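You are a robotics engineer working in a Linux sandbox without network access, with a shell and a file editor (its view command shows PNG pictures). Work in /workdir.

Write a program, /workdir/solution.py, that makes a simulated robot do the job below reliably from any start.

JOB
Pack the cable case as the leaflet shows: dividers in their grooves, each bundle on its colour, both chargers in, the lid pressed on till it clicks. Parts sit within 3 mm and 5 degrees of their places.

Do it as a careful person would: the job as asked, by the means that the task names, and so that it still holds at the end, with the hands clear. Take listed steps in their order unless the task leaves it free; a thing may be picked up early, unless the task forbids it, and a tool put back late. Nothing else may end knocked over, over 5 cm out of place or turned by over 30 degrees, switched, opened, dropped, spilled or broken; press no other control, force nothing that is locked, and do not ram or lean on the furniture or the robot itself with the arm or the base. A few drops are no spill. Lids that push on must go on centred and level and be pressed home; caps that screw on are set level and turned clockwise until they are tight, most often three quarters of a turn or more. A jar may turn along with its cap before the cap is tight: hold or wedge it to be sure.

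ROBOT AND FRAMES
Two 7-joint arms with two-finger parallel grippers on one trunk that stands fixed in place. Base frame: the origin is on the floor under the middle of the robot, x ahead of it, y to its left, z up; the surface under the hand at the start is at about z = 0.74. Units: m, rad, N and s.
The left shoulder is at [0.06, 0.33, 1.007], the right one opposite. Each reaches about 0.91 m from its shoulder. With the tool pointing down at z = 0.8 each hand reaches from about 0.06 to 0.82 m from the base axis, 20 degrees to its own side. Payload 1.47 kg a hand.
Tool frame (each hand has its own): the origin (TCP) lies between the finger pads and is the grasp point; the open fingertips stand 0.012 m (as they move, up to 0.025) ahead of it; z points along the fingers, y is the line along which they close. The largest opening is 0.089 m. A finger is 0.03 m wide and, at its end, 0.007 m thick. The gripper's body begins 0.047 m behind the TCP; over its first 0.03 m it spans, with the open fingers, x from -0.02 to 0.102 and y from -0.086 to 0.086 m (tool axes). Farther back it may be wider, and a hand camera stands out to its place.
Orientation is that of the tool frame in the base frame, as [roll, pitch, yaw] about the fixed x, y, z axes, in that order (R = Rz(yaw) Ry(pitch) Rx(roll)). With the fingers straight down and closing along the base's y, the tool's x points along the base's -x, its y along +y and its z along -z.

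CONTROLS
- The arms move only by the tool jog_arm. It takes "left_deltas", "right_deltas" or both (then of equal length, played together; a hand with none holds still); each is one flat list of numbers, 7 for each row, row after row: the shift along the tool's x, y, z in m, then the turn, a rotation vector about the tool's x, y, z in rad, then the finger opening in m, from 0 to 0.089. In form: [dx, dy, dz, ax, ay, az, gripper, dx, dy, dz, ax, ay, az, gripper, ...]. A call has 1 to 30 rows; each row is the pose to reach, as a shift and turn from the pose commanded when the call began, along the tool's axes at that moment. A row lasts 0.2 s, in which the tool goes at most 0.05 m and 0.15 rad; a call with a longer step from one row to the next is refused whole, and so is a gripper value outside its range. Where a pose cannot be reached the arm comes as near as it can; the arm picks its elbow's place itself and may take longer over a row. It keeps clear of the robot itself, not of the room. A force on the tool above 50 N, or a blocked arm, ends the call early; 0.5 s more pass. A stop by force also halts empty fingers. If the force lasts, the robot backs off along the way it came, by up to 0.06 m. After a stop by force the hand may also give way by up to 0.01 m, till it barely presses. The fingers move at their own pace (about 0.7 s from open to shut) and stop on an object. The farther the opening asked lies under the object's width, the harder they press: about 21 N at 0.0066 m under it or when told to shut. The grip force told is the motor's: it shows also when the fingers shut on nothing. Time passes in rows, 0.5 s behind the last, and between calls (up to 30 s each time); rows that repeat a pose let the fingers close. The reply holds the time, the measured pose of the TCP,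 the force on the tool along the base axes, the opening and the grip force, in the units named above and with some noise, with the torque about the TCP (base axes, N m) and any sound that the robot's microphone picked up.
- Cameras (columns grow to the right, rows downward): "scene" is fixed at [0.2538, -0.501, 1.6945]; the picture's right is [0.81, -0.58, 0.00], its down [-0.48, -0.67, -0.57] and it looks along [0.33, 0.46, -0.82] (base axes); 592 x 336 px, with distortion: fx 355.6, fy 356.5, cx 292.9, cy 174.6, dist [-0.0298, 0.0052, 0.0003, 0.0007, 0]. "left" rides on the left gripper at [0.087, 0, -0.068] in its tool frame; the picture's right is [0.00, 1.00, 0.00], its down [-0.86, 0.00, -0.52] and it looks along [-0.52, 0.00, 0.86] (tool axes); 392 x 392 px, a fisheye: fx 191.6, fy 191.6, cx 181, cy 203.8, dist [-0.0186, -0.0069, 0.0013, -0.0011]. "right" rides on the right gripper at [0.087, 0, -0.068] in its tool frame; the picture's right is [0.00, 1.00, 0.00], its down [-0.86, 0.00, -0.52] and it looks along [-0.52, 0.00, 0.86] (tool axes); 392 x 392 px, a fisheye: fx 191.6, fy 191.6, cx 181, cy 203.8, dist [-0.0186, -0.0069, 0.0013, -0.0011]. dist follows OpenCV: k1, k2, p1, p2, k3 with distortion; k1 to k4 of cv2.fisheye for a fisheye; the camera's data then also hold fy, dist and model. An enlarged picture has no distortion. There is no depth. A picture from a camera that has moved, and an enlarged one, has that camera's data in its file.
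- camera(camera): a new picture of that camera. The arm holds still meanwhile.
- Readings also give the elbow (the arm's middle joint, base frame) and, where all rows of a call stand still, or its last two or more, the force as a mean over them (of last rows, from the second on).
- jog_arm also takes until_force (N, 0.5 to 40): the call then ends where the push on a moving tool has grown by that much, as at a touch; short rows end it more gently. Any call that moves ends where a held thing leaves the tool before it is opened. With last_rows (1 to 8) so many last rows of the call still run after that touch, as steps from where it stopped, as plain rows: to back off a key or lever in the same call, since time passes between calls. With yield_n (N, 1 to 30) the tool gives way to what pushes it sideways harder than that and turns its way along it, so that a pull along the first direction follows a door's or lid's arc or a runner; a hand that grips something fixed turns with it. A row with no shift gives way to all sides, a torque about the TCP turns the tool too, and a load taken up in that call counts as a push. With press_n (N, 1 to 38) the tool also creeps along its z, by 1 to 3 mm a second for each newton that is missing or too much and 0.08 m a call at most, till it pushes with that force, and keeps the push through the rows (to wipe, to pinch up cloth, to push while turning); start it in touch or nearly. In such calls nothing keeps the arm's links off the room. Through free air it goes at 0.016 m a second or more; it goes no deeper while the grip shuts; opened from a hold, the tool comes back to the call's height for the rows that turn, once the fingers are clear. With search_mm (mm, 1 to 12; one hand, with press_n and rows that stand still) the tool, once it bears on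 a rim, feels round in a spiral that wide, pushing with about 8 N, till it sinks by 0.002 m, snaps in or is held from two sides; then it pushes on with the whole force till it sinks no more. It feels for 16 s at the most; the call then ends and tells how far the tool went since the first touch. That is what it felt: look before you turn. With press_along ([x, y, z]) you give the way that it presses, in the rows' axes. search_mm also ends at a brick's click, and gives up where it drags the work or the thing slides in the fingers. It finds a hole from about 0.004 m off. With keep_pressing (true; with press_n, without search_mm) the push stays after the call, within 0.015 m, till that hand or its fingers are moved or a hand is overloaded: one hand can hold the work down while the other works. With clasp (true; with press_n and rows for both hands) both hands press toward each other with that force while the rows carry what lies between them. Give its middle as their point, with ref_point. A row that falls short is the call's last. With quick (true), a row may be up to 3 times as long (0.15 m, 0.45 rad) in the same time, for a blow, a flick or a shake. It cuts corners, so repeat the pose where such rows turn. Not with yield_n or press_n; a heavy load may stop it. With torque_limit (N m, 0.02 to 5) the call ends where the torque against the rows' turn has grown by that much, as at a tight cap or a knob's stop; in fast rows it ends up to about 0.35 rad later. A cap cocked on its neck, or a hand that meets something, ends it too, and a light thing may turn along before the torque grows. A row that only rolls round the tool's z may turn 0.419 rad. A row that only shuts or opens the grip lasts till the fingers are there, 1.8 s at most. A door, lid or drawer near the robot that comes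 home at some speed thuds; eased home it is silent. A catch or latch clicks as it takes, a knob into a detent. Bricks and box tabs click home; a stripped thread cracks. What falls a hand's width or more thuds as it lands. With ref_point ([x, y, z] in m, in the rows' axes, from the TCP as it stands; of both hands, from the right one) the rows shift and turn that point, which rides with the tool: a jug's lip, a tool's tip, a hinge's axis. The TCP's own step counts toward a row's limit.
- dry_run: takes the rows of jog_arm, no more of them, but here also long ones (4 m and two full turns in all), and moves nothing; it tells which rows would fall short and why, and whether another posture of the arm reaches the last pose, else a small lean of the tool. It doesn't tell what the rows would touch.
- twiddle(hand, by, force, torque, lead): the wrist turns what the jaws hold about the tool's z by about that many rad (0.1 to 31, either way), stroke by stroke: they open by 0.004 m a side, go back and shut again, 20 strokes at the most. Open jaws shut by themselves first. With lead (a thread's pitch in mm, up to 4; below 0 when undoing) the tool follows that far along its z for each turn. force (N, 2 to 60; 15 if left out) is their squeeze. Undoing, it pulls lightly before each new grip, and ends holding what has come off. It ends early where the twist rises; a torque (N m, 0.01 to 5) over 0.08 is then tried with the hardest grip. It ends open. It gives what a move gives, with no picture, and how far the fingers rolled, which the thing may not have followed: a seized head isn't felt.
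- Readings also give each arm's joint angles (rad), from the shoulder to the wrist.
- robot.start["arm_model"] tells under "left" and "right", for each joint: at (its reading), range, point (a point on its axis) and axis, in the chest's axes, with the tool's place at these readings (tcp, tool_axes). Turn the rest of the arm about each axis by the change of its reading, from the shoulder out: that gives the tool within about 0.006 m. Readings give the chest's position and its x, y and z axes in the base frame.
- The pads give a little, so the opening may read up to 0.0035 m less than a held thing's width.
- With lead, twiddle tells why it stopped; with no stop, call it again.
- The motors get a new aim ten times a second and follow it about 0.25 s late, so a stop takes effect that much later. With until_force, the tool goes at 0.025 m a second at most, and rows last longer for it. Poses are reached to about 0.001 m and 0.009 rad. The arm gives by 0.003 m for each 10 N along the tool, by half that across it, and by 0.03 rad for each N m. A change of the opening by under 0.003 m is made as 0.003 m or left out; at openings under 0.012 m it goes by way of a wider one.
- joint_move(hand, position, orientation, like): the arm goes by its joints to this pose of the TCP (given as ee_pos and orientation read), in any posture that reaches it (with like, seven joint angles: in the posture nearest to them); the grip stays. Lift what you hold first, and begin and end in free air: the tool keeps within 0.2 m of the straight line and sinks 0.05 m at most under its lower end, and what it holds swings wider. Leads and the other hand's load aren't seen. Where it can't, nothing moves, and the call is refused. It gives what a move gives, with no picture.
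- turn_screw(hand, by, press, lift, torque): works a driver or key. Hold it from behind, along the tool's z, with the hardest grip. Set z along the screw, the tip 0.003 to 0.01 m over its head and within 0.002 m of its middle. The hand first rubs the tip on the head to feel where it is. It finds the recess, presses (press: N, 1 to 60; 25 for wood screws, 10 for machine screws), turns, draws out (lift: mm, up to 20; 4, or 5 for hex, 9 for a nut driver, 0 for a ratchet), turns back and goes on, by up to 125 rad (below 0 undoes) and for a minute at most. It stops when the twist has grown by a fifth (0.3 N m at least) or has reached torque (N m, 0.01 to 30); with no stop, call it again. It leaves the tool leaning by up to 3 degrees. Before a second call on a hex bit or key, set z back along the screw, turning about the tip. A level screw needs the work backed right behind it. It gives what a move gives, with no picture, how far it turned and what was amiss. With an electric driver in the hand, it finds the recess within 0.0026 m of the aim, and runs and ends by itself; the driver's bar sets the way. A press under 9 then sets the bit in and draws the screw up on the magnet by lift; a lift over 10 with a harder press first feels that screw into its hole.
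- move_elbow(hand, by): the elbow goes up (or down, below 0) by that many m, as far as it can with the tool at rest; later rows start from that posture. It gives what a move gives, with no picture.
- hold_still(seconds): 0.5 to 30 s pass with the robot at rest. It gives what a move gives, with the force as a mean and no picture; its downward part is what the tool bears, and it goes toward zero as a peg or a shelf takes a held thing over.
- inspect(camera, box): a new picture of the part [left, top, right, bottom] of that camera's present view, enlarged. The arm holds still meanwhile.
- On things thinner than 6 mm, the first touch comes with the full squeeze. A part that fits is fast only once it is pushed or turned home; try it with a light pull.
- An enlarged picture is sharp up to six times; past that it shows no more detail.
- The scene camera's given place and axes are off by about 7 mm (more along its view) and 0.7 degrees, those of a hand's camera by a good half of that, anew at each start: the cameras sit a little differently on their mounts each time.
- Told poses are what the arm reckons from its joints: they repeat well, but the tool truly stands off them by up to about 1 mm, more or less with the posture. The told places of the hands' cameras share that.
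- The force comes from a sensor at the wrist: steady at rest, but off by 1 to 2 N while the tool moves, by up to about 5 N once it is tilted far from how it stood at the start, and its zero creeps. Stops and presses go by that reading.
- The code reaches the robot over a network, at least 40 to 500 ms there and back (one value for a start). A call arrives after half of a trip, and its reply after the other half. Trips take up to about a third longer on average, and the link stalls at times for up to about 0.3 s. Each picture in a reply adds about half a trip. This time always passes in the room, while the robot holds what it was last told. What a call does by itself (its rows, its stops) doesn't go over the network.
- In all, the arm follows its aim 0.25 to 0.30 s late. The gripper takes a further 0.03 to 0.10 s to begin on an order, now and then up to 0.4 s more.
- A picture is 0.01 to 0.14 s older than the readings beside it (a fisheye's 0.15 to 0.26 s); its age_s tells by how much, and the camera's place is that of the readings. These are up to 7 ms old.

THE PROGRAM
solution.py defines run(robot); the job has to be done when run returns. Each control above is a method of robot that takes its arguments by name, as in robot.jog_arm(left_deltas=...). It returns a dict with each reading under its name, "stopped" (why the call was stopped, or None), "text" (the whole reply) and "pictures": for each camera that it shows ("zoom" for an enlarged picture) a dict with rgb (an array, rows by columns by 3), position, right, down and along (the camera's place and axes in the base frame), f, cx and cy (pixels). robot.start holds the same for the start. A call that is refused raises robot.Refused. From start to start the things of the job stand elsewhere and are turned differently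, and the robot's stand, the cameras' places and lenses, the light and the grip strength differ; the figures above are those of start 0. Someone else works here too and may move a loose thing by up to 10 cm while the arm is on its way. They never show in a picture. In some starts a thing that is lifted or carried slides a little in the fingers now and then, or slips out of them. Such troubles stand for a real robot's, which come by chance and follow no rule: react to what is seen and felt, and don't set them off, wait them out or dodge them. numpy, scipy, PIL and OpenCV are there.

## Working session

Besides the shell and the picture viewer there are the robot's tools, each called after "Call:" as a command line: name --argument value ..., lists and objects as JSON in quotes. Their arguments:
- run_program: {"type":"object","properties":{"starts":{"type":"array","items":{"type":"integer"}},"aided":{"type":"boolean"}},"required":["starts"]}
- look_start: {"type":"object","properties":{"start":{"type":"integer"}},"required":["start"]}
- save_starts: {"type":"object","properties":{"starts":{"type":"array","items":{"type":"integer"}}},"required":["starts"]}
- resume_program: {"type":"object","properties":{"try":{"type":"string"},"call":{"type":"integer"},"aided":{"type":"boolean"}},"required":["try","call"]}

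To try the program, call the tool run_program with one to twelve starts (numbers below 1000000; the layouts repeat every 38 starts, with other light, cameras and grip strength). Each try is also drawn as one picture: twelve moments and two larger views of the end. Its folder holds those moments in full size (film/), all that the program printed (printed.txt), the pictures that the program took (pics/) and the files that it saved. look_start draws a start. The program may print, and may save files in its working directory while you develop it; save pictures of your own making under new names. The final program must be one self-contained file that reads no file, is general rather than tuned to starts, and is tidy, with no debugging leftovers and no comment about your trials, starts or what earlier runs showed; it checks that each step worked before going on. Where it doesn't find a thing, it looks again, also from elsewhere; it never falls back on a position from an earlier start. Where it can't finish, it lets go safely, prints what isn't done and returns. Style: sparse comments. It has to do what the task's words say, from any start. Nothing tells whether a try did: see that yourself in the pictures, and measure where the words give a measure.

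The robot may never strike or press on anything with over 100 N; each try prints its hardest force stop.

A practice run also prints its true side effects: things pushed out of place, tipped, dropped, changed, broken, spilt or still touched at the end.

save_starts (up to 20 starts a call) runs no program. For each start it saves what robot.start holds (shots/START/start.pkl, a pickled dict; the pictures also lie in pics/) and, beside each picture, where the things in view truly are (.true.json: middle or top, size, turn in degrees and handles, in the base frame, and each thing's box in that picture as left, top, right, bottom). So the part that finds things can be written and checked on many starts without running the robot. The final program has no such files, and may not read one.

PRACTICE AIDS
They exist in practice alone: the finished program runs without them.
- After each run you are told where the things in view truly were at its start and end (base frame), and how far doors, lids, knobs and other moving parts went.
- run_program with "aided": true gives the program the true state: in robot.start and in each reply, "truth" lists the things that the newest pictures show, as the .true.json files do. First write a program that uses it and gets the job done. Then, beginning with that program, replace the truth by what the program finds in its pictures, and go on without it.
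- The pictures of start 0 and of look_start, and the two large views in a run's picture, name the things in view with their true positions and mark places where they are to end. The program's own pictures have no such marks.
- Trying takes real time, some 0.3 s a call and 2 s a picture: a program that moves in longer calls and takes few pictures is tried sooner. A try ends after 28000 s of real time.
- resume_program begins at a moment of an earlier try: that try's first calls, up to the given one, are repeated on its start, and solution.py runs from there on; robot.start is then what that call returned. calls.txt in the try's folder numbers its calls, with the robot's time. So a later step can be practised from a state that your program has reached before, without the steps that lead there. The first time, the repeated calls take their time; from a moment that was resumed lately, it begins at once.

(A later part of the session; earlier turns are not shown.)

View /tmp/m_scene.png

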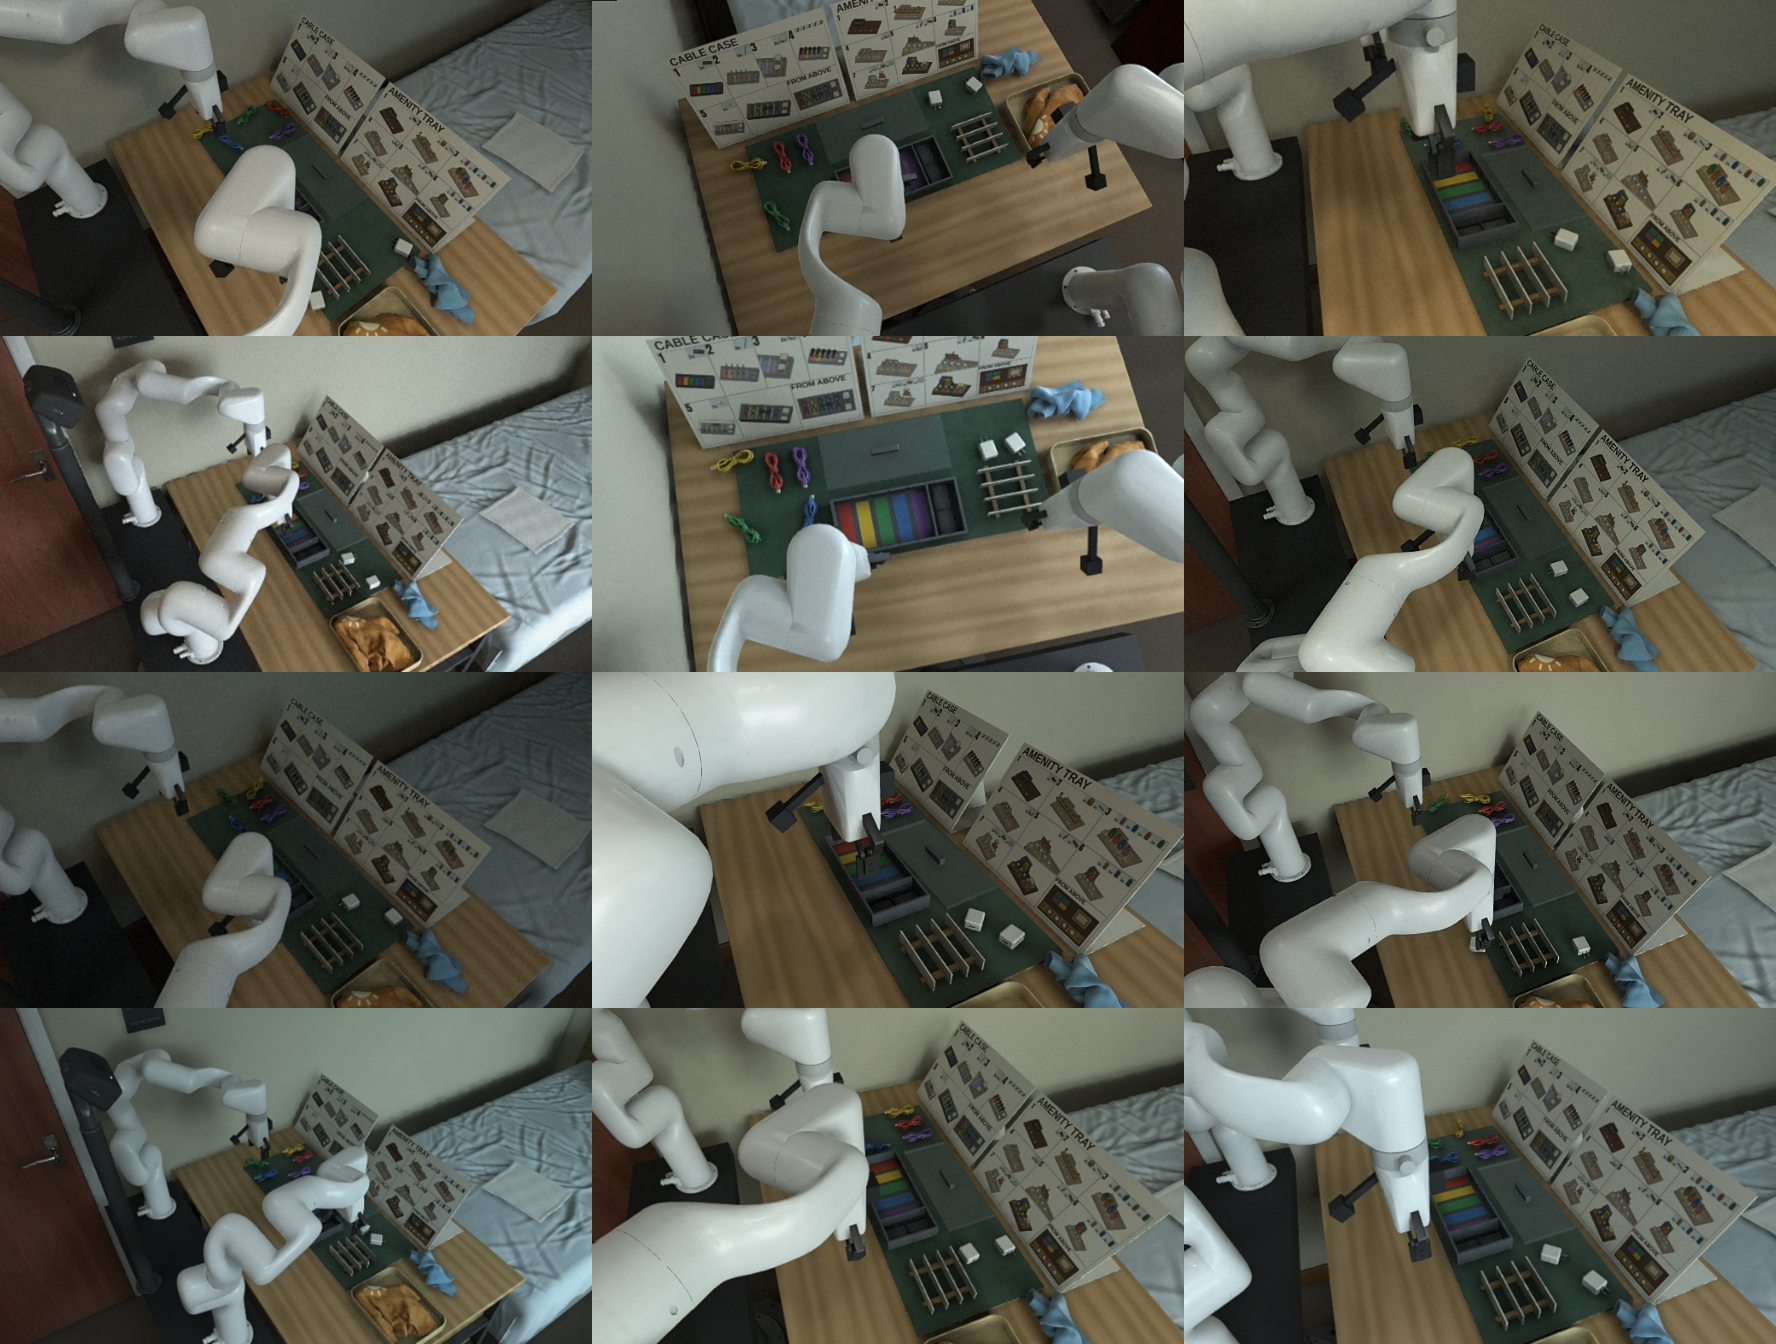

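View /tmp/m_left.png

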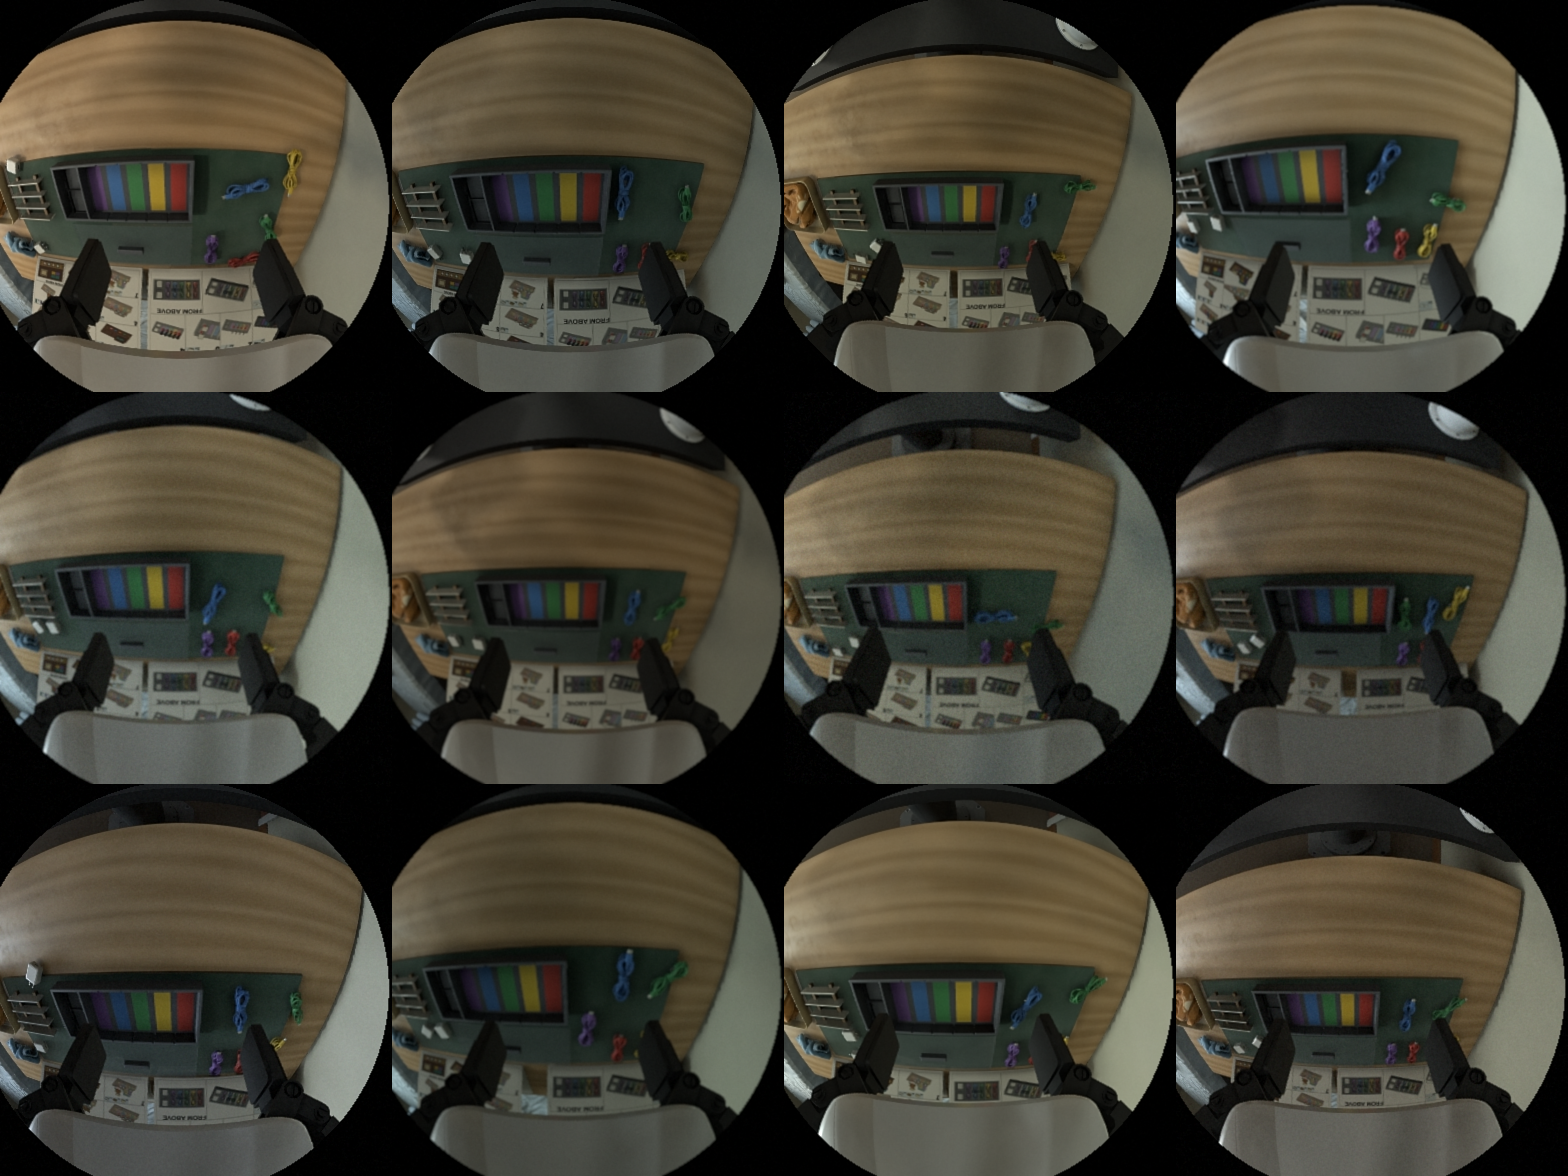

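```bash
cd /workdir; cat > lay2.py <<'E'
import json,glob,pickle
import numpy as np
for s in range(38):
    T={}
    for c in ['scene','left','right']:
        for t in json.load(open(f'shots/{s}/pics/000_{c}.true.json'))['things']:
            T[(t['name'],tuple(t.get('centre',t.get('top',[]))))]=t
    by={}
    for (n,c),t in T.items(): by.setdefault(n,[]).append(t)
    c=np.array(by['cable case'][0]['centre'])
    f=lambda n:'; '.join(f"{(t['centre'][0]-c[0])*1000:.0f},{(t['centre'][1]-c[1])*1000:.0f} y{t.get('yaw'):.0f}"+(f" t{t['tilt']}" if t['tilt'] else '') for t in by.get(n,[]))
    d=by['case divider']
    print(s,'case',c[:2],by['cable case'][0]['yaw'],'lid',f('case lid'),'|div',len(d),f('case divider').split(';')[0],'|ch',f('travel charger'),'|b',f('cable bundle'), [n for n in by if n not in('cable case','case lid','case divider','travel charger','cable bundle','green work board','laundry basket','orange t-shirt')])
E
python3 lay2.py
```

```text
0 case [ 0.544 -0.01 ] -90.0 lid 174,0 y-90 |div 4 -34,-280 y-90 |ch -86,-325 y158; 206,-335 y24 |b 221,320 y-71; -46,380 y-177; 109,354 y30; -1,271 y106; 172,212 y0 []
1 case [0.545 0.04 ] -90.0 lid 173,0 y-90 |div 4 -35,-280 y-90 |ch 178,-210 y80; 191,-339 y-65 |b 171,281 y3; 186,380 y74 t10; 11,344 y23; -13,190 y178; 171,212 y0 []
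2 case [ 0.544 -0.01 ] -90.0 lid 174,0 y-90 |div 4 -34,-280 y-90 |ch 149,-207 y40; 222,-311 y167 |b 172,281 y3; 209,378 y-107 t6; -57,381 y-85 t6; 17,235 y-5; 192,191 y0 []
3 case [ 0.544 -0.06 ] -90.0 lid 174,0 y-90 |div 4 -34,-280 y-90 |ch 124,-212 y-103; 144,-343 y-94 |b 172,281 y3; 161,350 y-2; 57,379 y73 t20; -21,222 y151; 140,212 y-4 []
4 case [0.545 0.04 ] -90.0 lid 173,0 y-90 |div 4 -35,-280 y-90 |ch 133,-254 y-83; 123,-328 y113 |b 171,281 y3; 219,381 y-79 t6; 47,378 y-140 t31; 40,214 y162; 171,212 y0 []
5 case [ 0.544 -0.01 ] -90.0 lid 174,0 y-90 |div 4 -34,-280 y-90 |ch 156,-221 y83; 171,-325 y-85 |b 172,281 y3; 147,394 y-5 t7; 23,350 y125; 17,235 y-5; 172,212 y0 []
6 case [0.595 0.04 ] -90.0 lid 173,0 y-90 |div 4 -35,-280 y-90 |ch 141,-211 y84; 214,-316 y0 |b 171,281 y3; 189,355 y-149; 83,388 y-83 t7; 39,229 y-88; 171,212 y0 []
7 case [0.545 0.04 ] -90.0 lid 163,-20 y92 |div 4 -35,-280 y-90 |ch 136,-234 y-49; 179,-309 y-75 |b 171,281 y3; -12,333 y-19; 24,193 y9; 29,266 y178; 171,212 y0 []
8 case [0.595 0.04 ] -90.0 lid 173,0 y-90 |div 4 -35,-280 y-90 |ch 155,-336 y175; -91,-219 y-121 t12 |b 171,281 y3; 134,356 y-28; 0,389 y-149 t7; -5,242 y-175; 171,212 y0 []
9 case [ 0.544 -0.01 ] -90.0 lid 174,0 y-90 |div 4 -34,-280 y-90 |ch 141,-196 y-77; 147,-273 y-132 |b 172,281 y3; 161,350 y-2; -23,361 y132 t6; -31,262 y-2; 101,200 y-6 []
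10 case [0.595 0.04 ] -90.0 lid 173,0 y-90 |div 4 -35,-280 y-90 |ch 115,-231 y7; 215,-258 y-175 |b 171,281 y3; 160,350 y-2; -37,369 y-58 t10; 15,214 y153; 171,212 y0 []
11 case [ 0.594 -0.06 ] -90.0 lid 174,0 y-90 |div 4 -34,-280 y-90 |ch 147,-219 y-133; 192,-326 y-163 |b 172,281 y3; 125,393 y-108 t8; -1,351 y-48 t6; 17,235 y-5; 172,212 y0 []
12 case [0.545 0.09 ] -90.0 lid 173,0 y-90 |div 4 -35,-280 y-90 |ch 199,-259 y-132; 170,-325 y-85 |b 171,281 y3; 184,364 y-8; -8,373 y-109 t23; 40,247 y-4; 171,212 y0 []
13 case [ 0.544 -0.01 ] -90.0 lid 174,0 y-90 |div 4 -34,-280 y-90 |ch 169,-220 y51; -89,-281 y110 |b 172,281 y3; 126,345 y19; -20,354 y-22; 17,235 y-5; 155,213 y168 []
14 case [0.545 0.09 ] -90.0 lid 173,0 y-90 |div 4 -35,-280 y-90 |ch 211,-204 y53; 230,-322 y-175 |b 171,281 y3; 123,350 y7; -7,324 y-14; 10,203 y-169; 171,212 y0 []
15 case [ 0.544 -0.06 ] -90.0 lid 174,0 y-90 |div 4 -34,-280 y-90 |ch 172,-217 y176; 157,-327 y33 |b 20,377 y-172 t2; 157,384 y-140 t8; 12,320 y6; 17,235 y-5; 177,243 y125 []
16 case [0.595 0.09 ] -90.0 lid 173,0 y-90 |div 4 -35,-280 y-90 |ch 231,-314 y169; -84,-331 y168 |b 171,281 y3; 176,391 y-118 t8; 43,334 y116; 41,204 y171; 171,212 y0 []
17 case [ 0.544 -0.01 ] -90.0 lid 174,0 y-90 |div 4 -34,-280 y-90 |ch 208,-229 y31; 202,-329 y3 |b 172,281 y3; 213,391 y-117 t8; 0,318 y179; 17,235 y-5; 172,212 y0 []
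18 case [ 0.594 -0.06 ] -90.0 lid 174,0 y-90 |div 4 -34,-280 y-90 |ch -82,-234 y180; 227,-319 y-107 |b 172,281 y3; 161,350 y-2; 30,340 y97; 17,235 y-5; 172,212 y0 []
19 case [0.545 0.04 ] -90.0 lid 173,0 y-90 |div 4 -35,-280 y-90 |ch 130,-232 y-153; 209,-329 y-73 |b 171,281 y3; 158,386 y156 t6; -15,375 y-53 t6; 48,235 y72; 171,212 y0 []
20 case [0.545 0.09 ] -90.0 lid 173,0 y-90 |div 4 -35,-280 y-90 |ch 224,-228 y0; 209,-324 y-49 |b 171,281 y3; 172,379 y-51 t6; 1,389 y158 t18; 46,231 y43; 171,212 y0 ['cable case leaflet']
21 case [ 0.594 -0.06 ] -90.0 lid 174,0 y-90 |div 4 -34,-280 y-90 |ch 152,-257 y68; 222,-336 y60 |b 172,281 y3; 112,388 y166 t5; -18,349 y48; 18,212 y-147; 172,212 y0 []
22 case [ 0.544 -0.01 ] -90.0 lid 174,0 y-90 |div 4 -34,-280 y-90 |ch 123,-232 y-131; 130,-319 y82 |b 172,281 y3; 164,395 y-3 t2; 29,322 y-3; -14,244 y-13; 172,212 y0 []
23 case [0.545 0.09 ] -90.0 lid 173,0 y-90 |div 4 -35,-280 y-90 |ch 203,-248 y96; -85,-311 y-99 t16 |b 171,281 y3; 126,392 y2 t28; -21,362 y-43 t8; 16,235 y-5; 171,212 y0 []
24 case [0.595 0.04 ] -90.0 lid 173,0 y-90 |div 4 -35,-280 y-90 |ch 188,-254 y-157; 118,-257 y7 |b 150,269 y-168; 160,350 y-2; -12,377 y82 t20; -33,275 y1; 171,212 y0 []
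25 case [ 0.544 -0.01 ] -90.0 lid 174,0 y-90 |div 4 -34,-280 y-90 |ch 142,-215 y-87; 138,-334 y-163 |b 216,344 y125; 93,370 y-176; -26,330 y133; 17,235 y-5; 172,212 y0 []
26 case [0.545 0.04 ] -90.0 lid 173,0 y-90 |div 4 -35,-280 y-90 |ch 135,-256 y-42; 218,-291 y-174 |b 59,359 y-121 t3; 141,388 y-94 t8; -31,359 y-90 t18; 16,235 y-5; 171,212 y0 []
27 case [ 0.594 -0.01 ] -90.0 lid 174,0 y-90 |div 4 -34,-280 y-90 |ch 122,-237 y-78; 217,-281 y111 |b 172,281 y3; 108,378 y-89 t6; 12,320 y6; 17,235 y-5; 230,382 y-85 t7 []
28 case [0.545 0.09 ] -90.0 lid 173,0 y-90 |div 4 -35,-280 y-90 |ch 185,-233 y137; 221,-309 y-118 |b 171,281 y3; 22,229 y140; 174,383 y-37 t7; -1,429 y178 t167; 171,212 y0 []
29 case [ 0.544 -0.01 ] -90.0 lid 172,15 y87 |div 4 -34,-280 y-90 |ch 207,-238 y158; -102,-226 y122 t13 |b 172,281 y3; 158,381 y28 t19; -9,380 y-47 t6; -27,246 y-122; 172,212 y0 []
30 case [ 0.595 -0.06 ] -90.0 lid 173,0 y-90 |div 4 -34,-280 y-90 |ch 175,-221 y148; 168,-305 y63 |b 170,281 y3; 160,350 y-2; 31,365 y-46 t7; 15,235 y-5; 170,212 y0 []
31 case [ 0.545 -0.06 ] -90.0 lid 173,0 y-90 |div 4 -34,-280 y-90 |ch 180,-216 y139; 160,-307 y111 |b 170,281 y3; 123,391 y-128 t8; 1,353 y-31; -3,256 y6; 170,212 y0 ['blue flannel']
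32 case [ 0.544 -0.06 ] -90.0 lid 174,0 y-90 |div 4 -34,-280 y-90 |ch -99,-273 y2 t15; 146,-315 y143 |b 172,281 y3; 146,390 y-106 t8; 4,371 y-53 t6; -26,212 y13; 172,212 y0 []
33 case [ 0.595 -0.06 ] -90.0 lid 173,0 y-90 |div 4 -34,-280 y-90 |ch 146,-260 y-166; 171,-325 y-85 |b 170,281 y3; 116,348 y163; -30,358 y-50 t10; 34,220 y-23; 170,212 y0 []
34 case [0.545 0.09 ] -90.0 lid 173,0 y-90 |div 4 -35,-280 y-90 |ch 225,-231 y47; 128,-313 y176 |b 171,281 y3; 195,376 y-118 t6; -7,353 y67; -7,206 y172; 171,212 y0 []
35 case [0.545 0.19 ] -90.0 lid 173,0 y-90 |div 4 -35,-280 y-90 |ch 213,-253 y37; 139,-335 y134 |b 171,281 y3; 109,374 y-38 t17; -26,385 y-149 t22; 18,199 y-6; 171,212 y0 []
36 case [0.545 0.04 ] -90.0 lid 173,0 y-90 |div 4 -35,-280 y-90 |ch 184,-224 y146; 130,-314 y-60 |b 171,281 y3; 160,350 y-2; -48,383 y-81 t7; -9,236 y-150; 171,212 y0 []
37 case [ 0.594 -0.01 ] -90.0 lid 174,0 y-90 |div 4 -34,-280 y-90 |ch 188,-217 y-102; 193,-317 y38 |b 172,281 y3; 161,350 y-2; 35,345 y-119; 17,235 y-5; 172,212 y0 []
```

```bash
cd /workdir; cat > solution.py <<'E'
import numpy as np, pickle
from PIL import Image
def run(robot):
    def sv(r,n):
        for k,p in r['pictures'].items():
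            Image.fromarray(p['rgb']).save(f'{n}_{k}.png')
            print(n,k,{a:(b.shape if a=='rgb' else b) for a,b in p.items()})
    print(robot.start.get('truth'))
    r=robot.inspect(camera='scene',box=[50,0,280,130]); sv(r,'a'); print(r['text'])
    r=robot.inspect(camera='scene',box=[50,0,170,80]); sv(r,'b')
    r=robot.inspect(camera='scene',box=[160,0,280,80]); sv(r,'c')
    r=robot.inspect(camera='scene',box=[70,45,190,125]); sv(r,'d')
    r=robot.inspect(camera='scene',box=[170,35,290,115]); sv(r,'e')
    r=robot.inspect(camera='left',box=[40,130,220,260]); sv(r,'f')
    r=robot.inspect(camera='scene',box=[350,90,470,200]); sv(r,'g')
    r=robot.jog_arm(left_deltas=[0,0,0.01,0,0,0,0.089]); print(r['text']); print(r.keys(), r['pictures'].keys())
E
```

```text
(no output)
```

Call:
run_program --starts '[4]' --aided true

```text
start 4: the program ran to its end; ended at 3 s after 8 calls; force stops 0; side effects: none; picture: runs/004_start4/film.png
truly, at the start (base frame, m): case divider middle [0.51, -0.24, 0.766], turned -90.0 degrees; case divider middle [0.546, -0.24, 0.766], turned -90.0 degrees; case divider middle [0.582, -0.24, 0.766], turned -90.0 degrees; case divider middle [0.618, -0.24, 0.766], turned -90.0 degrees; cable bundle middle [0.716, 0.321, 0.761], turned 3.0 degrees; cable bundle middle [0.764, 0.421, 0.758], turned -79.0 degrees; cable bundle middle [0.592, 0.418, 0.757], turned -140.0 degrees; cable bundle middle [0.585, 0.254, 0.761], turned 162.0 degrees; cable bundle middle [0.716, 0.252, 0.761], turned 0.0 degrees; travel charger middle [0.678, -0.214, 0.759], turned -83.0 degrees; travel charger middle [0.668, -0.288, 0.759], turned 113.0 degrees; case lid middle [0.718, 0.04, 0.762], turned -90.0 degrees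; cable case middle [0.545, 0.04, 0.766], turned -90.0 degrees; green work board middle [0.628, 0.04, 0.75], turned -90.0 degrees; orange t-shirt middle [0.537, -0.485, 0.767], its own corners (two of the hem, then the upper outer ends) [[0.528, -0.524, 0.746], [0.546, -0.538, 0.745], [0.628, -0.492, 0.746], [0.458, -0.581, 0.745]], the middle of its top edge [0.488, -0.481, 0.745], 25% lying open; laundry basket middle [0.55, -0.492, 0.76], turned -90.0 degrees
truly, at the end (base frame, m): case divider middle [0.51, -0.24, 0.766], turned -90.0 degrees; case divider middle [0.546, -0.24, 0.766], turned -90.0 degrees; case divider middle [0.582, -0.24, 0.766], turned -90.0 degrees; case divider middle [0.618, -0.24, 0.766], turned -90.0 degrees; cable bundle middle [0.716, 0.321, 0.761], turned 3.0 degrees; cable bundle middle [0.764, 0.421, 0.758], turned -79.0 degrees; cable bundle middle [0.592, 0.418, 0.757], turned -140.0 degrees; cable bundle middle [0.585, 0.254, 0.761], turned 162.0 degrees; cable bundle middle [0.716, 0.252, 0.761], turned 0.0 degrees; travel charger middle [0.678, -0.214, 0.759], turned -83.0 degrees; travel charger middle [0.668, -0.288, 0.759], turned 113.0 degrees; case lid middle [0.718, 0.04, 0.762], turned -90.0 degrees; cable case middle [0.545, 0.04, 0.766], turned -90.0 degrees; green work board middle [0.628, 0.04, 0.75], turned -90.0 degrees; orange t-shirt middle [0.537, -0.485, 0.767], its own corners (two of the hem, then the upper outer ends) [[0.528, -0.524, 0.746], [0.546, -0.538, 0.745], [0.628, -0.492, 0.746], [0.458, -0.581, 0.745]], the middle of its top edge [0.488, -0.481, 0.745], 25% lying open; laundry basket middle [0.55, -0.492, 0.76], turned -90.0 degrees
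.3805, 0.1023, 1.8341]), 'right': array([-0.1877, -0.9822,  0.    ]), 'down': array([-0.9666,  0.1847, -0.1779]), 'along': array([ 0.1747, -0.0334, -0.9841]), 'f': 1852.5, 'cx': 599.4, 'cy': 724.9, 'age_s': 0.114, 'rgb': (335, 592, 3)}
d zoom {'position': array([0.3805, 0.1023, 1.8341]), 'right': array([-0.1877, -0.9822,  0.    ]), 'down': array([-0.9666,  0.1847, -0.1779]), 'along': array([ 0.1747, -0.0334, -0.9841]), 'f': 1850.6, 'cx': 973.8, 'cy': 539.2, 'age_s': 0.118, 'rgb': (335, 592, 3)}
e zoom {'position': array([0.3805, 0.1023, 1.8341]), 'right': array([-0.1877, -0.9822,  0.    ]), 'down': array([-0.9666,  0.1847, -0.1779]), 'along': array([ 0.1747, -0.0334, -0.9841]), 'f': 1862.3, 'cx': 558.8, 'cy': 581.8, 'age_s': 0.111, 'rgb': (335, 592, 3)}
f zoom {'position': array([0.3428, 0.1723, 1.1234]), 'right': array([4.0e-04, 1.0e+00, 1.3e-03]), 'down': array([ 0.8562, -0.0011,  0.5167]), 'along': array([ 0.5167,  0.0009, -0.8562]), 'f': 322.3, 'cx': 321.4, 'cy': 218.0, 'age_s': 0.187, 'rgb': (392, 392, 3)}
g zoom {'position': array([0.3805, 0.1023, 1.8341]), 'right': array([-0.1877, -0.9822,  0.    ]), 'down': array([-0.9666,  0.1847, -0.1779]), 'along': array([ 0.1747, -0.0334, -0.9841]), 'f': 1361.0, 'cx': -60.9, 'cy': 257.4, 'age_s': 0.132, 'rgb': (335, 592, 3)}
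clock: 2.7
left_ee_pos: [0.4296, 0.1728, 1.0458]
left_orientation: [-3.141, -0.002, -3.139]
left_force: [-0.1, 0.2, 0.0]
left_torque: [-0.03, -0.01, 0.01]
left_opening: 0.0888
left_grip_force: 0.0
left_joint angles: [0.688, -0.271, -0.25, 2.086, -0.068, 1.321, -2.677]
left_elbow: [0.0449, 0.3591, 1.3029]
right_ee_pos: [0.4459, -0.2194, 1.0543]
right_orientation: [3.138, -0.002, 3.141]
right_force: [-0.1, -0.1, 0.0]
right_torque: [0.01, -0.02, 0.0]
right_opening: 0.0888
right_grip_force: 0.1
right_joint angles: [1.714, -0.737, -1.035, 2.019, -0.613, 1.557, -2.313]
right_elbow: [0.13, -0.4992, 1.2419]
left joints allow a turn about the tool's z of: [0.349, -5.934]
chest position: [0.0001, 0.0001, 1.0067]
chest axes: [[1.0, 0.0, 0.0], [0.0, 1.0, 0.0], [0.0, 0.0, 1.0]]
dict_keys(['stopped', 'text', 'clock', 'left_ee_pos', 'left_orientation', 'left_force', 'left_torque', 'left_opening', 'left_grip_force', 'left_joint angles', 'left_elbow', 'right_ee_pos', 'right_orientation', 'right_force', 'right_torque', 'right_opening', 'right_grip_force', 'right_joint angles', 'right_elbow', "left joints allow a turn about the tool's z of", 'chest position', 'chest axes', 'truth', 'pictures']) dict_keys([])
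```

```bash
cd /workdir; ls -R runs/004_start4 | head -60; cat runs/004_start4/calls.txt; head -c 3000 runs/004_start4/printed.txt; cd runs/004_start4; python3 -c "
from PIL import Image
import numpy as np,glob
f=sorted(glob.glob('**/?_zoom.png',recursive=True)); print(f)
ims=[Image.open(x).convert('RGB') for x in f]
W=Image.new('RGB',(592*3,335*2+392))
for i,im in enumerate(ims): W.paste(im,((i%3)*592,(i//3)*335))
W.save('/tmp/a.png')
"
```

```text
runs/004_start4:
a_zoom.png
b_zoom.png
c_zoom.png
calls.txt
d_zoom.png
e_zoom.png
f_zoom.png
film
film.png
g_zoom.png
pics
printed.txt
solution.py

runs/004_start4/film:
00_0s.png
01_0s.png
02_0s.png
03_0s.png
04_0s.png
05_0s.png
06_3s.png
07_3s.png
08_3s.png
09_3s.png
10_3s.png
11_3s.png

runs/004_start4/pics:
000_left.json
000_left.png
000_right.json
000_right.png
000_scene.json
000_scene.png
001_zoom.json
001_zoom.png
002_zoom.json
002_zoom.png
003_zoom.json
003_zoom.png
004_zoom.json
004_zoom.png
005_zoom.json
005_zoom.png
006_zoom.json
006_zoom.png
007_zoom.json
007_zoom.png
1 0.1 s inspect
2 0.3 s inspect
3 0.6 s inspect
4 0.9 s inspect
5 1.1 s inspect
6 1.4 s inspect
7 1.6 s inspect
8 2.7 s jog_arm
[{'name': 'case divider', 'centre': [0.51, -0.24, 0.766], 'size': [0.133, 0.003, 0.031], 'yaw': -90.0, 'tilt': 0, 'foot_top_z': [0.751, 0.782]}, {'name': 'case divider', 'centre': [0.546, -0.24, 0.766], 'size': [0.133, 0.003, 0.031], 'yaw': -90.0, 'tilt': 0, 'foot_top_z': [0.751, 0.782]}, {'name': 'case divider', 'centre': [0.582, -0.24, 0.766], 'size': [0.133, 0.003, 0.031], 'yaw': -90.0, 'tilt': 0, 'foot_top_z': [0.751, 0.782]}, {'name': 'case divider', 'centre': [0.618, -0.24, 0.766], 'size': [0.133, 0.003, 0.031], 'yaw': -90.0, 'tilt': 0, 'foot_top_z': [0.751, 0.782]}, {'name': 'cable bundle', 'centre': [0.716, 0.321,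 0.761], 'size': [0.112, 0.031, 0.026], 'yaw': 3.0, 'tilt': 0, 'foot_top_z': [0.748, 0.774]}, {'name': 'cable bundle', 'centre': [0.764, 0.421, 0.758], 'size': [0.111, 0.033, 0.026], 'yaw': -79.0, 'tilt': 6, 'foot_top_z': [0.739, 0.777]}, {'name': 'cable bundle', 'centre': [0.592, 0.418, 0.757], 'size': [0.111, 0.033, 0.026], 'yaw': -140.0, 'tilt': 31, 'foot_top_z': [0.73, 0.784]}, {'name': 'cable bundle', 'centre': [0.585, 0.254, 0.761], 'size': [0.112, 0.032, 0.026], 'yaw': 162.0, 'tilt': 0, 'foot_top_z': [0.748, 0.774]}, {'name': 'cable bundle', 'centre': [0.716, 0.252, 0.761], 'size': [0.112, 0.035, 0.026], 'yaw': 0.0, 'tilt': 0, 'foot_top_z': [0.748, 0.774]}, {'name': 'travel charger', 'centre': [0.678, -0.214, 0.759], 'size': [0.036, 0.058, 0.023], 'yaw': -83.0, 'tilt': 0, 'foot_top_z': [0.748, 0.771]}, {'name': 'travel charger', 'centre': [0.668, -0.288, 0.759], 'size': [0.036, 0.058, 0.023], 'yaw': 113.0, 'tilt': 0, 'foot_top_z': [0.748, 0.771]}, {'name': 'case lid', 'centre': [0.718, 0.04, 0.762], 'size': [0.317, 0.147, 0.029], 'yaw': -90.0, 'tilt': 0, 'foot_top_z': [0.748, 0.777]}, {'name': 'cable case', 'centre': [0.545, 0.04, 0.766], 'size': [0.31, 0.14, 0.036], 'yaw': -90.0, 'tilt': 0, 'foot_top_z': [0.748, 0.784]}, {'name': 'green work board', 'centre': [0.628, 0.04, 0.75], 'size': [0.76, 0.335, 0.02], 'yaw': -90.0, 'tilt': 0, 'foot_top_z': [0.74, 0.76]}, {'name': 'orange t-shirt', 'centre': [0.537, -0.485, 0.767], 'corners': [[0.614, -0.424, 0.75], [0.469, -0.378, 0.766], [0.457, -0.592, 0.758], [0.62, -0.611, 0.752]], 'top_z': 0.813, 'own_corners': [[0.528, -0.524, 0.746], [0.546, -0.538, 0.745], [0.628, -0.492, 0.746], [0.458, -0.581, 0.745]], 'lies_open': 0.25, 'neck': [0.488, -0.481, 0.745]}, {'name': 'laundry basket', 'centre': [0.55, -0.492, 0.76], 'size':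 [0.265, 0.205, 0.04], 'yaw': -90.0, 'tilt': 0, 'foot_top_z': [0.74, 0.78]}]
a zoom {'position': array([0.3805, 0.1023, 1.8341]), 'right': array([-0.1877, -0.9822,  0.    ]), 'down': array([-0.9666,  0.1847, -0.1779]), 'along': array([ 0.1747, -0.0334, -0.9841]), 'f': 1135.5, 'cx': 624.2, 'cy': 447.1, 'age_s': 0.107, 'rgb': (335, 592, 3)}
2.53 times; it has an f, cx and cy of its own
b zoom {'position': array([0.3805, 0.1023, 1.8341]), 'right': array([-0.1877, -0.9822,  0.    ]), 'down': array([-0.9666,  0.1847, -0.1779]), 'along': array([ 0.1747, -0.0334, -['a_zoom.png', 'b_zoom.png', 'c_zoom.png', 'd_zoom.png', 'e_zoom.png', 'f_zoom.png', 'g_zoom.png']
```

View /tmp/a.png

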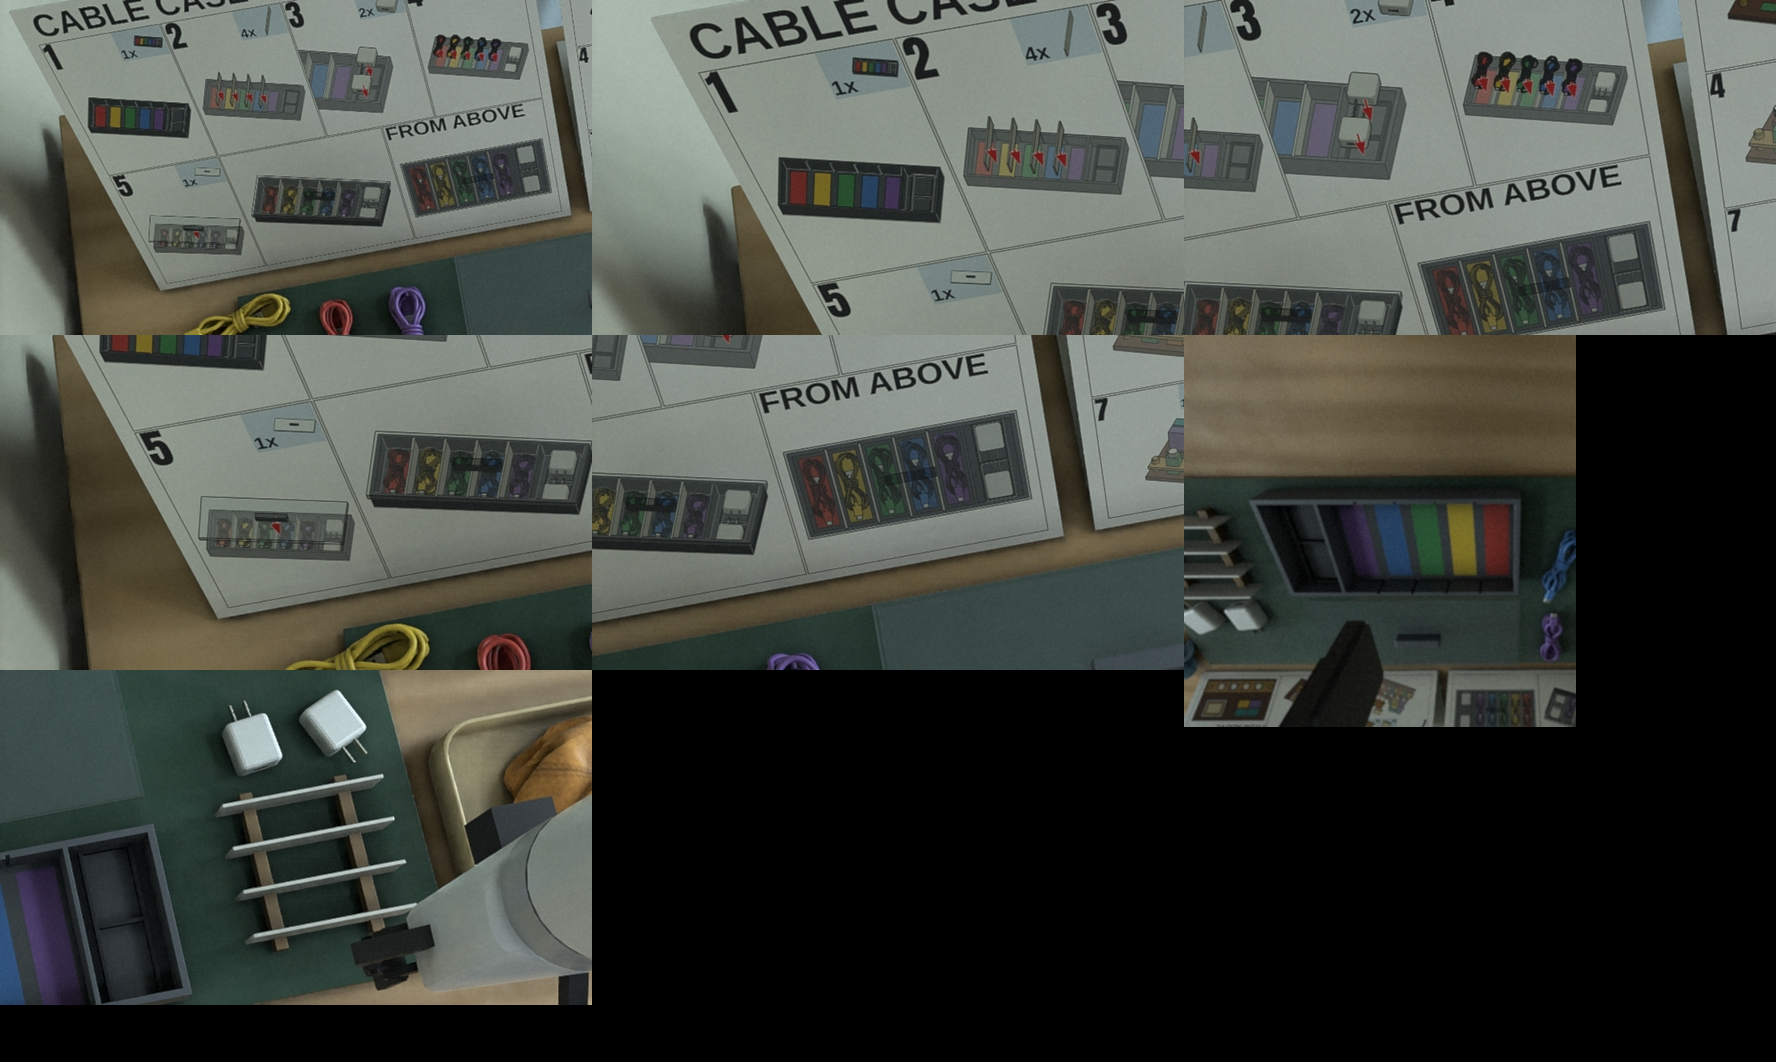

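View /workdir/runs/004_start4/film.png

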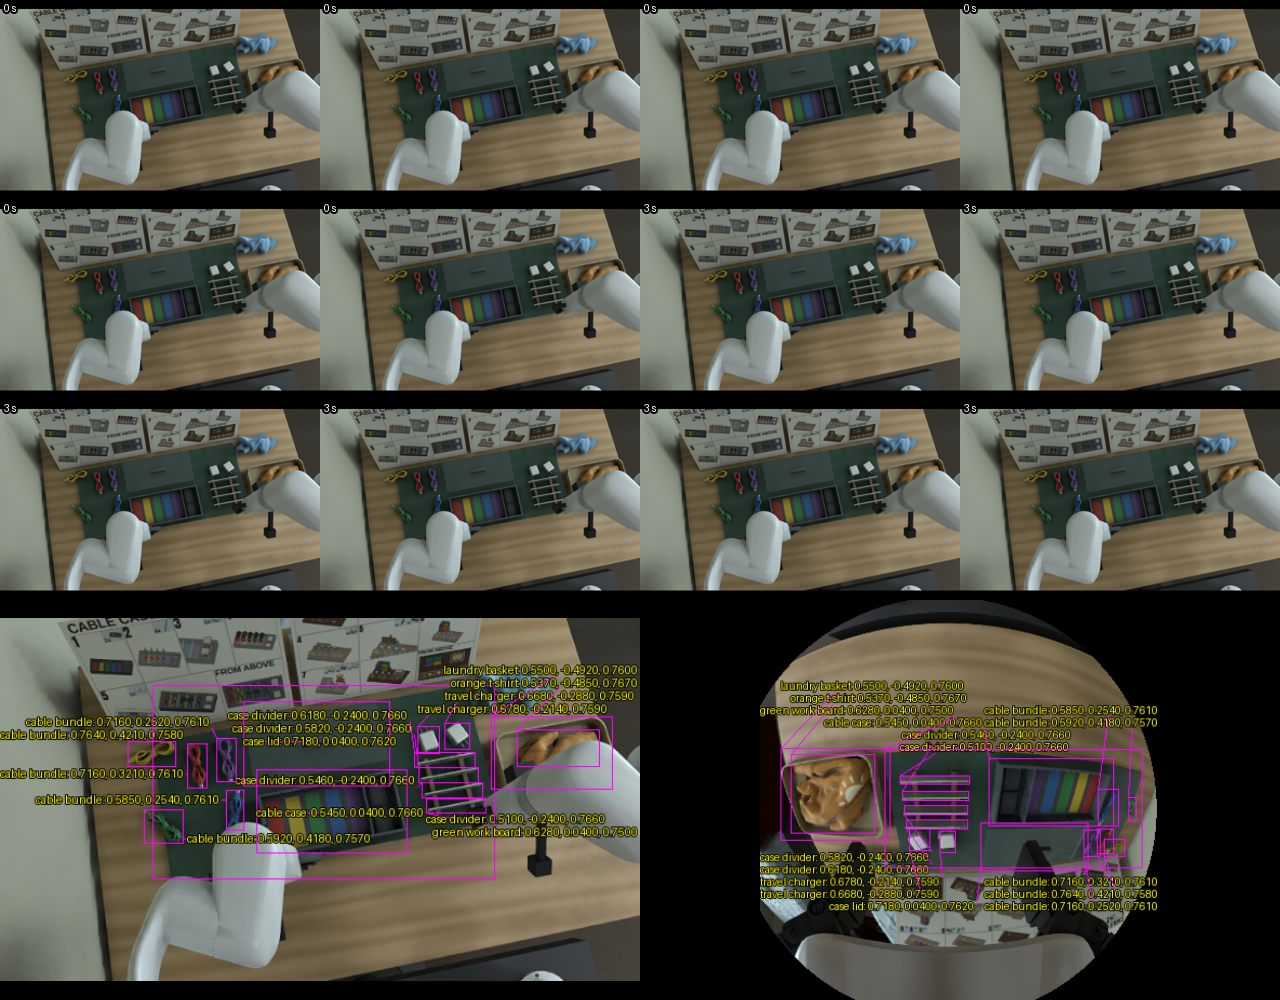

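```bash
mkdir -p /workdir/dev; cd /workdir/dev; cat > xlib.py <<'E'
import numpy as np, pickle, cv2, time
from PIL import Image
from scipy.spatial.transform import Rotation as Rot
np.set_printoptions(precision=4,suppress=True,linewidth=200)
def down(yaw=0.0,pitch=0.0,roll=0.0):
    return Rot.from_euler('z',yaw).as_matrix()@Rot.from_euler('y',-pitch).as_matrix()@Rot.from_euler('x',roll).as_matrix()@np.diag([-1.,1,-1])
def project(pic,P):
    P=np.atleast_2d(P)-pic['position']
    x,y,z=P@pic['right'],P@pic['down'],P@pic['along']
    if pic.get('model')=='fisheye':
        r=np.hypot(x,y)+1e-12; t=np.arctan2(r,z); k=pic['dist']
        s=t*(1+k[0]*t**2+k[1]*t**4+k[2]*t**6+k[3]*t**8)/r
        return np.c_[pic['cx']+pic['f']*x*s,pic['cy']+pic['fy']*y*s]
    return np.c_[pic['cx']+pic['f']*x/z,pic['cy']+pic.get('fy',pic['f'])*y/z]
class X:
    def __init__(s,robot):
        s.r=robot; s.last=robot.start; s.op={h:robot.start[h+'_opening'] for h in('left','right')}; s.n=0
        s.cam={h:robot.start['pictures'].get(h) for h in('left','right')}
        s.truth=robot.start.get('truth'); s.saved=[]
        s.mount={}
        for h in ('left','right'):
            if s.cam[h] is not None: s.setmount(h,s.cam[h])
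    def setmount(s,h,c):
        p,R=s.pose(h); s.cam[h]=c
        s.mount[h]=(R.T@(c['position']-p),R.T@np.c_[c['right'],c['down'],c['along']])
    def pose(s,h):
        return np.array(s.last[h+'_ee_pos']),Rot.from_euler('xyz',s.last[h+'_orientation']).as_matrix()
    def T(s,name): return [t for t in s.truth if t['name']==name]
    def take(s,r):
        if 'left_ee_pos' in r: s.last=r
        return r
    def rep(s,h,tag=''):
        r=s.last; p,R=s.pose(h)
        print(tag,h,'t',r['clock'],p,Rot.from_matrix(R@down().T).as_euler('xyz'),'F',r[h+'_force'],'M',r[h+'_torque'],'op',r[h+'_opening'],r[h+'_grip_force'],'q',r[h+'_joint angles'],r['stopped'],[l for l in r['text'].split('\n') if not l.startswith(('left_','right_','chest','clock','left joints','right joints'))])
    def move(s,h,p=None,R=None,op=None,turn=None,step=0.045,astep=0.14,hold=0,d=None,**kw):
        p0,R0=s.pose(h)
        if d is not None: p=p0+np.array(d)
        p=p0 if p is None else np.array(p,float); R=R0 if R is None else R
        if op is not None: s.op[h]=op
        dp=R0.T@(p-p0); rv=Rot.from_matrix(R0.T@R).as_rotvec()
        n=int(max(1,np.ceil(np.linalg.norm(dp)/step),np.ceil(np.linalg.norm(rv)/astep)))
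        if n+hold>30:
            s.move(h,(p0+p)/2,R0@Rot.from_rotvec(rv/2).as_matrix(),step=step,astep=astep,**kw)
            return s.move(h,p,R,step=step,astep=astep,hold=hold,**kw)
        rows=[]
        for i in list(range(1,n+1))+[n]*hold: rows+=[*(dp*i/n),*(rv*i/n),min(s.op[h],0.089)]
        return s.take(s.r.jog_arm(**{h+'_deltas':[float(v) for v in rows]},**kw))
    def save(s,pic,h,tag):
        pic=dict(pic); pic['tag']=tag; pic['hand']=h
        if h!='scene': pic['pose']=s.pose(h); pic['opening']=s.last[h+'_opening']
        pic['truth']=s.last.get('truth')
        s.saved.append(pic); Image.fromarray(pic['rgb']).save(f'x{len(s.saved)-1:02d}_{tag}.png')
        return pic
    def dump(s): pickle.dump(s.saved,open('saved.pkl','wb'))
    def shot(s,h,tag):
        r=s.take(s.r.camera(camera=h)); c=r['pictures'][h]
        if h!='scene': s.setmount(h,c)
        return s.save(c,h,tag)
    def now(s,h):
        p,R=s.pose(h); c=dict(s.cam[h]); m,A=s.mount[h]; A=R@A
        c.update(position=p+R@m,right=A[:,0],down=A[:,1],along=A[:,2]); return c
    def zoom(s,h,P,half,tag):
        c=s.now(h); P=np.array(P,float)
        u=project(c,P)[0]; w=max(half/np.linalg.norm(P-c['position'])*c['f'],20)
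        box=[int(max(0,u[0]-w)),int(max(0,u[1]-w)),int(min(392,u[0]+w)),int(min(392,u[1]+w))]
        r=s.take(s.r.inspect(camera=h,box=box)); return s.save(r['pictures']['zoom'],h,tag)
    def aim(s,h,P,dist,R,off=(0,-0.25,1),**kw):
        m,A=s.mount[h]; v=np.array(off,float); v=R@A@v/np.linalg.norm(v)
        return s.move(h,np.array(P)-v*dist-R@m,R,**kw)
E
cat > e1.py <<'E'
def run(robot):
    x=X(robot); c=np.array(x.T('cable case')[0]['centre'])
    x.move('left',[0.62,0.27,1.0],down(0,0.35),hold=1); x.rep('left')
    x.shot('left','leaf')
    for i,(u,v) in enumerate([(u,v) for v in (130,190) for u in (110,170,230)]):
        r=robot.inspect(camera='left',box=[u-35,v-35,u+35,v+35]); x.save(r['pictures']['zoom'],'left',f'leaf{i}')
    x.move('left',[0.56,0.15,0.90],down(),hold=1); x.rep('left')
    x.shot('left','case')
    x.zoom('left',c+[0,0.08,0],0.09,'caseL')
    x.zoom('left',c+[0.065,0.08,0.01],0.03,'groove')
    x.zoom('left',c+[-0.065,0.08,0.01],0.03,'groove')
    x.move('left',[0.56,0.30,0.90],down(),hold=1); x.rep('left')
    x.zoom('left',[0.585,0.254,0.761],0.07,'blue')
    x.move('left',[0.72,0.29,0.90],down(),hold=1); x.rep('left')
    x.zoom('left',[0.716,0.321,0.761],0.07,'red')
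    x.zoom('left',[0.716,0.252,0.761],0.07,'purple')
    x.move('left',[0.45,0.35,1.0],down(),hold=1); x.rep('left')
    x.move('right',[0.58,-0.06,0.90],down(),hold=1); x.rep('right')
    x.shot('right','case')
    x.zoom('right',c+[0,-0.11,0],0.08,'bay')
    x.zoom('right',c+[0.04,-0.12,0],0.04,'bay')
    x.zoom('right',c+[-0.04,-0.12,0],0.04,'bay')
    x.move('right',[0.72,0.0,0.90],down(),hold=1); x.rep('right')
    x.zoom('right',[0.718,0.04,0.76],0.05,'handle')
    x.zoom('right',[0.68,-0.1,0.76],0.06,'lidcorner')
    x.move('right',[0.60,-0.24,0.90],down(),hold=1); x.rep('right')
    x.zoom('right',[0.56,-0.24,0.76],0.09,'rack')
    x.zoom('right',[0.678,-0.25,0.76],0.07,'ch')
    x.dump()
E
cat xlib.py e1.py > ../solution.py
cat > mont.py <<'E'
import sys,glob
from PIL import Image, ImageDraw
def mont(files,out,cols=4,scale=1.0):
    ims=[Image.open(f).convert('RGB') for f in files]
    ims=[im.resize((int(im.width*scale),int(im.height*scale)),Image.LANCZOS) for im in ims]
    w=max(i.width for i in ims); h=max(i.height for i in ims); rows=-(-len(ims)//cols)
    W=Image.new('RGB',(w*min(cols,len(ims)),h*rows))
    for i,(im,f) in enumerate(zip(ims,files)):
        ImageDraw.Draw(im).text((2,2),f.split('/')[-1][:-4],fill=(255,255,0)); W.paste(im,(i%cols*w,i//cols*h))
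    W.save(out)
if __name__=='__main__':
    mont(sys.argv[4:],sys.argv[1],int(sys.argv[2]),float(sys.argv[3]))
E
```

```text
(no output)
```

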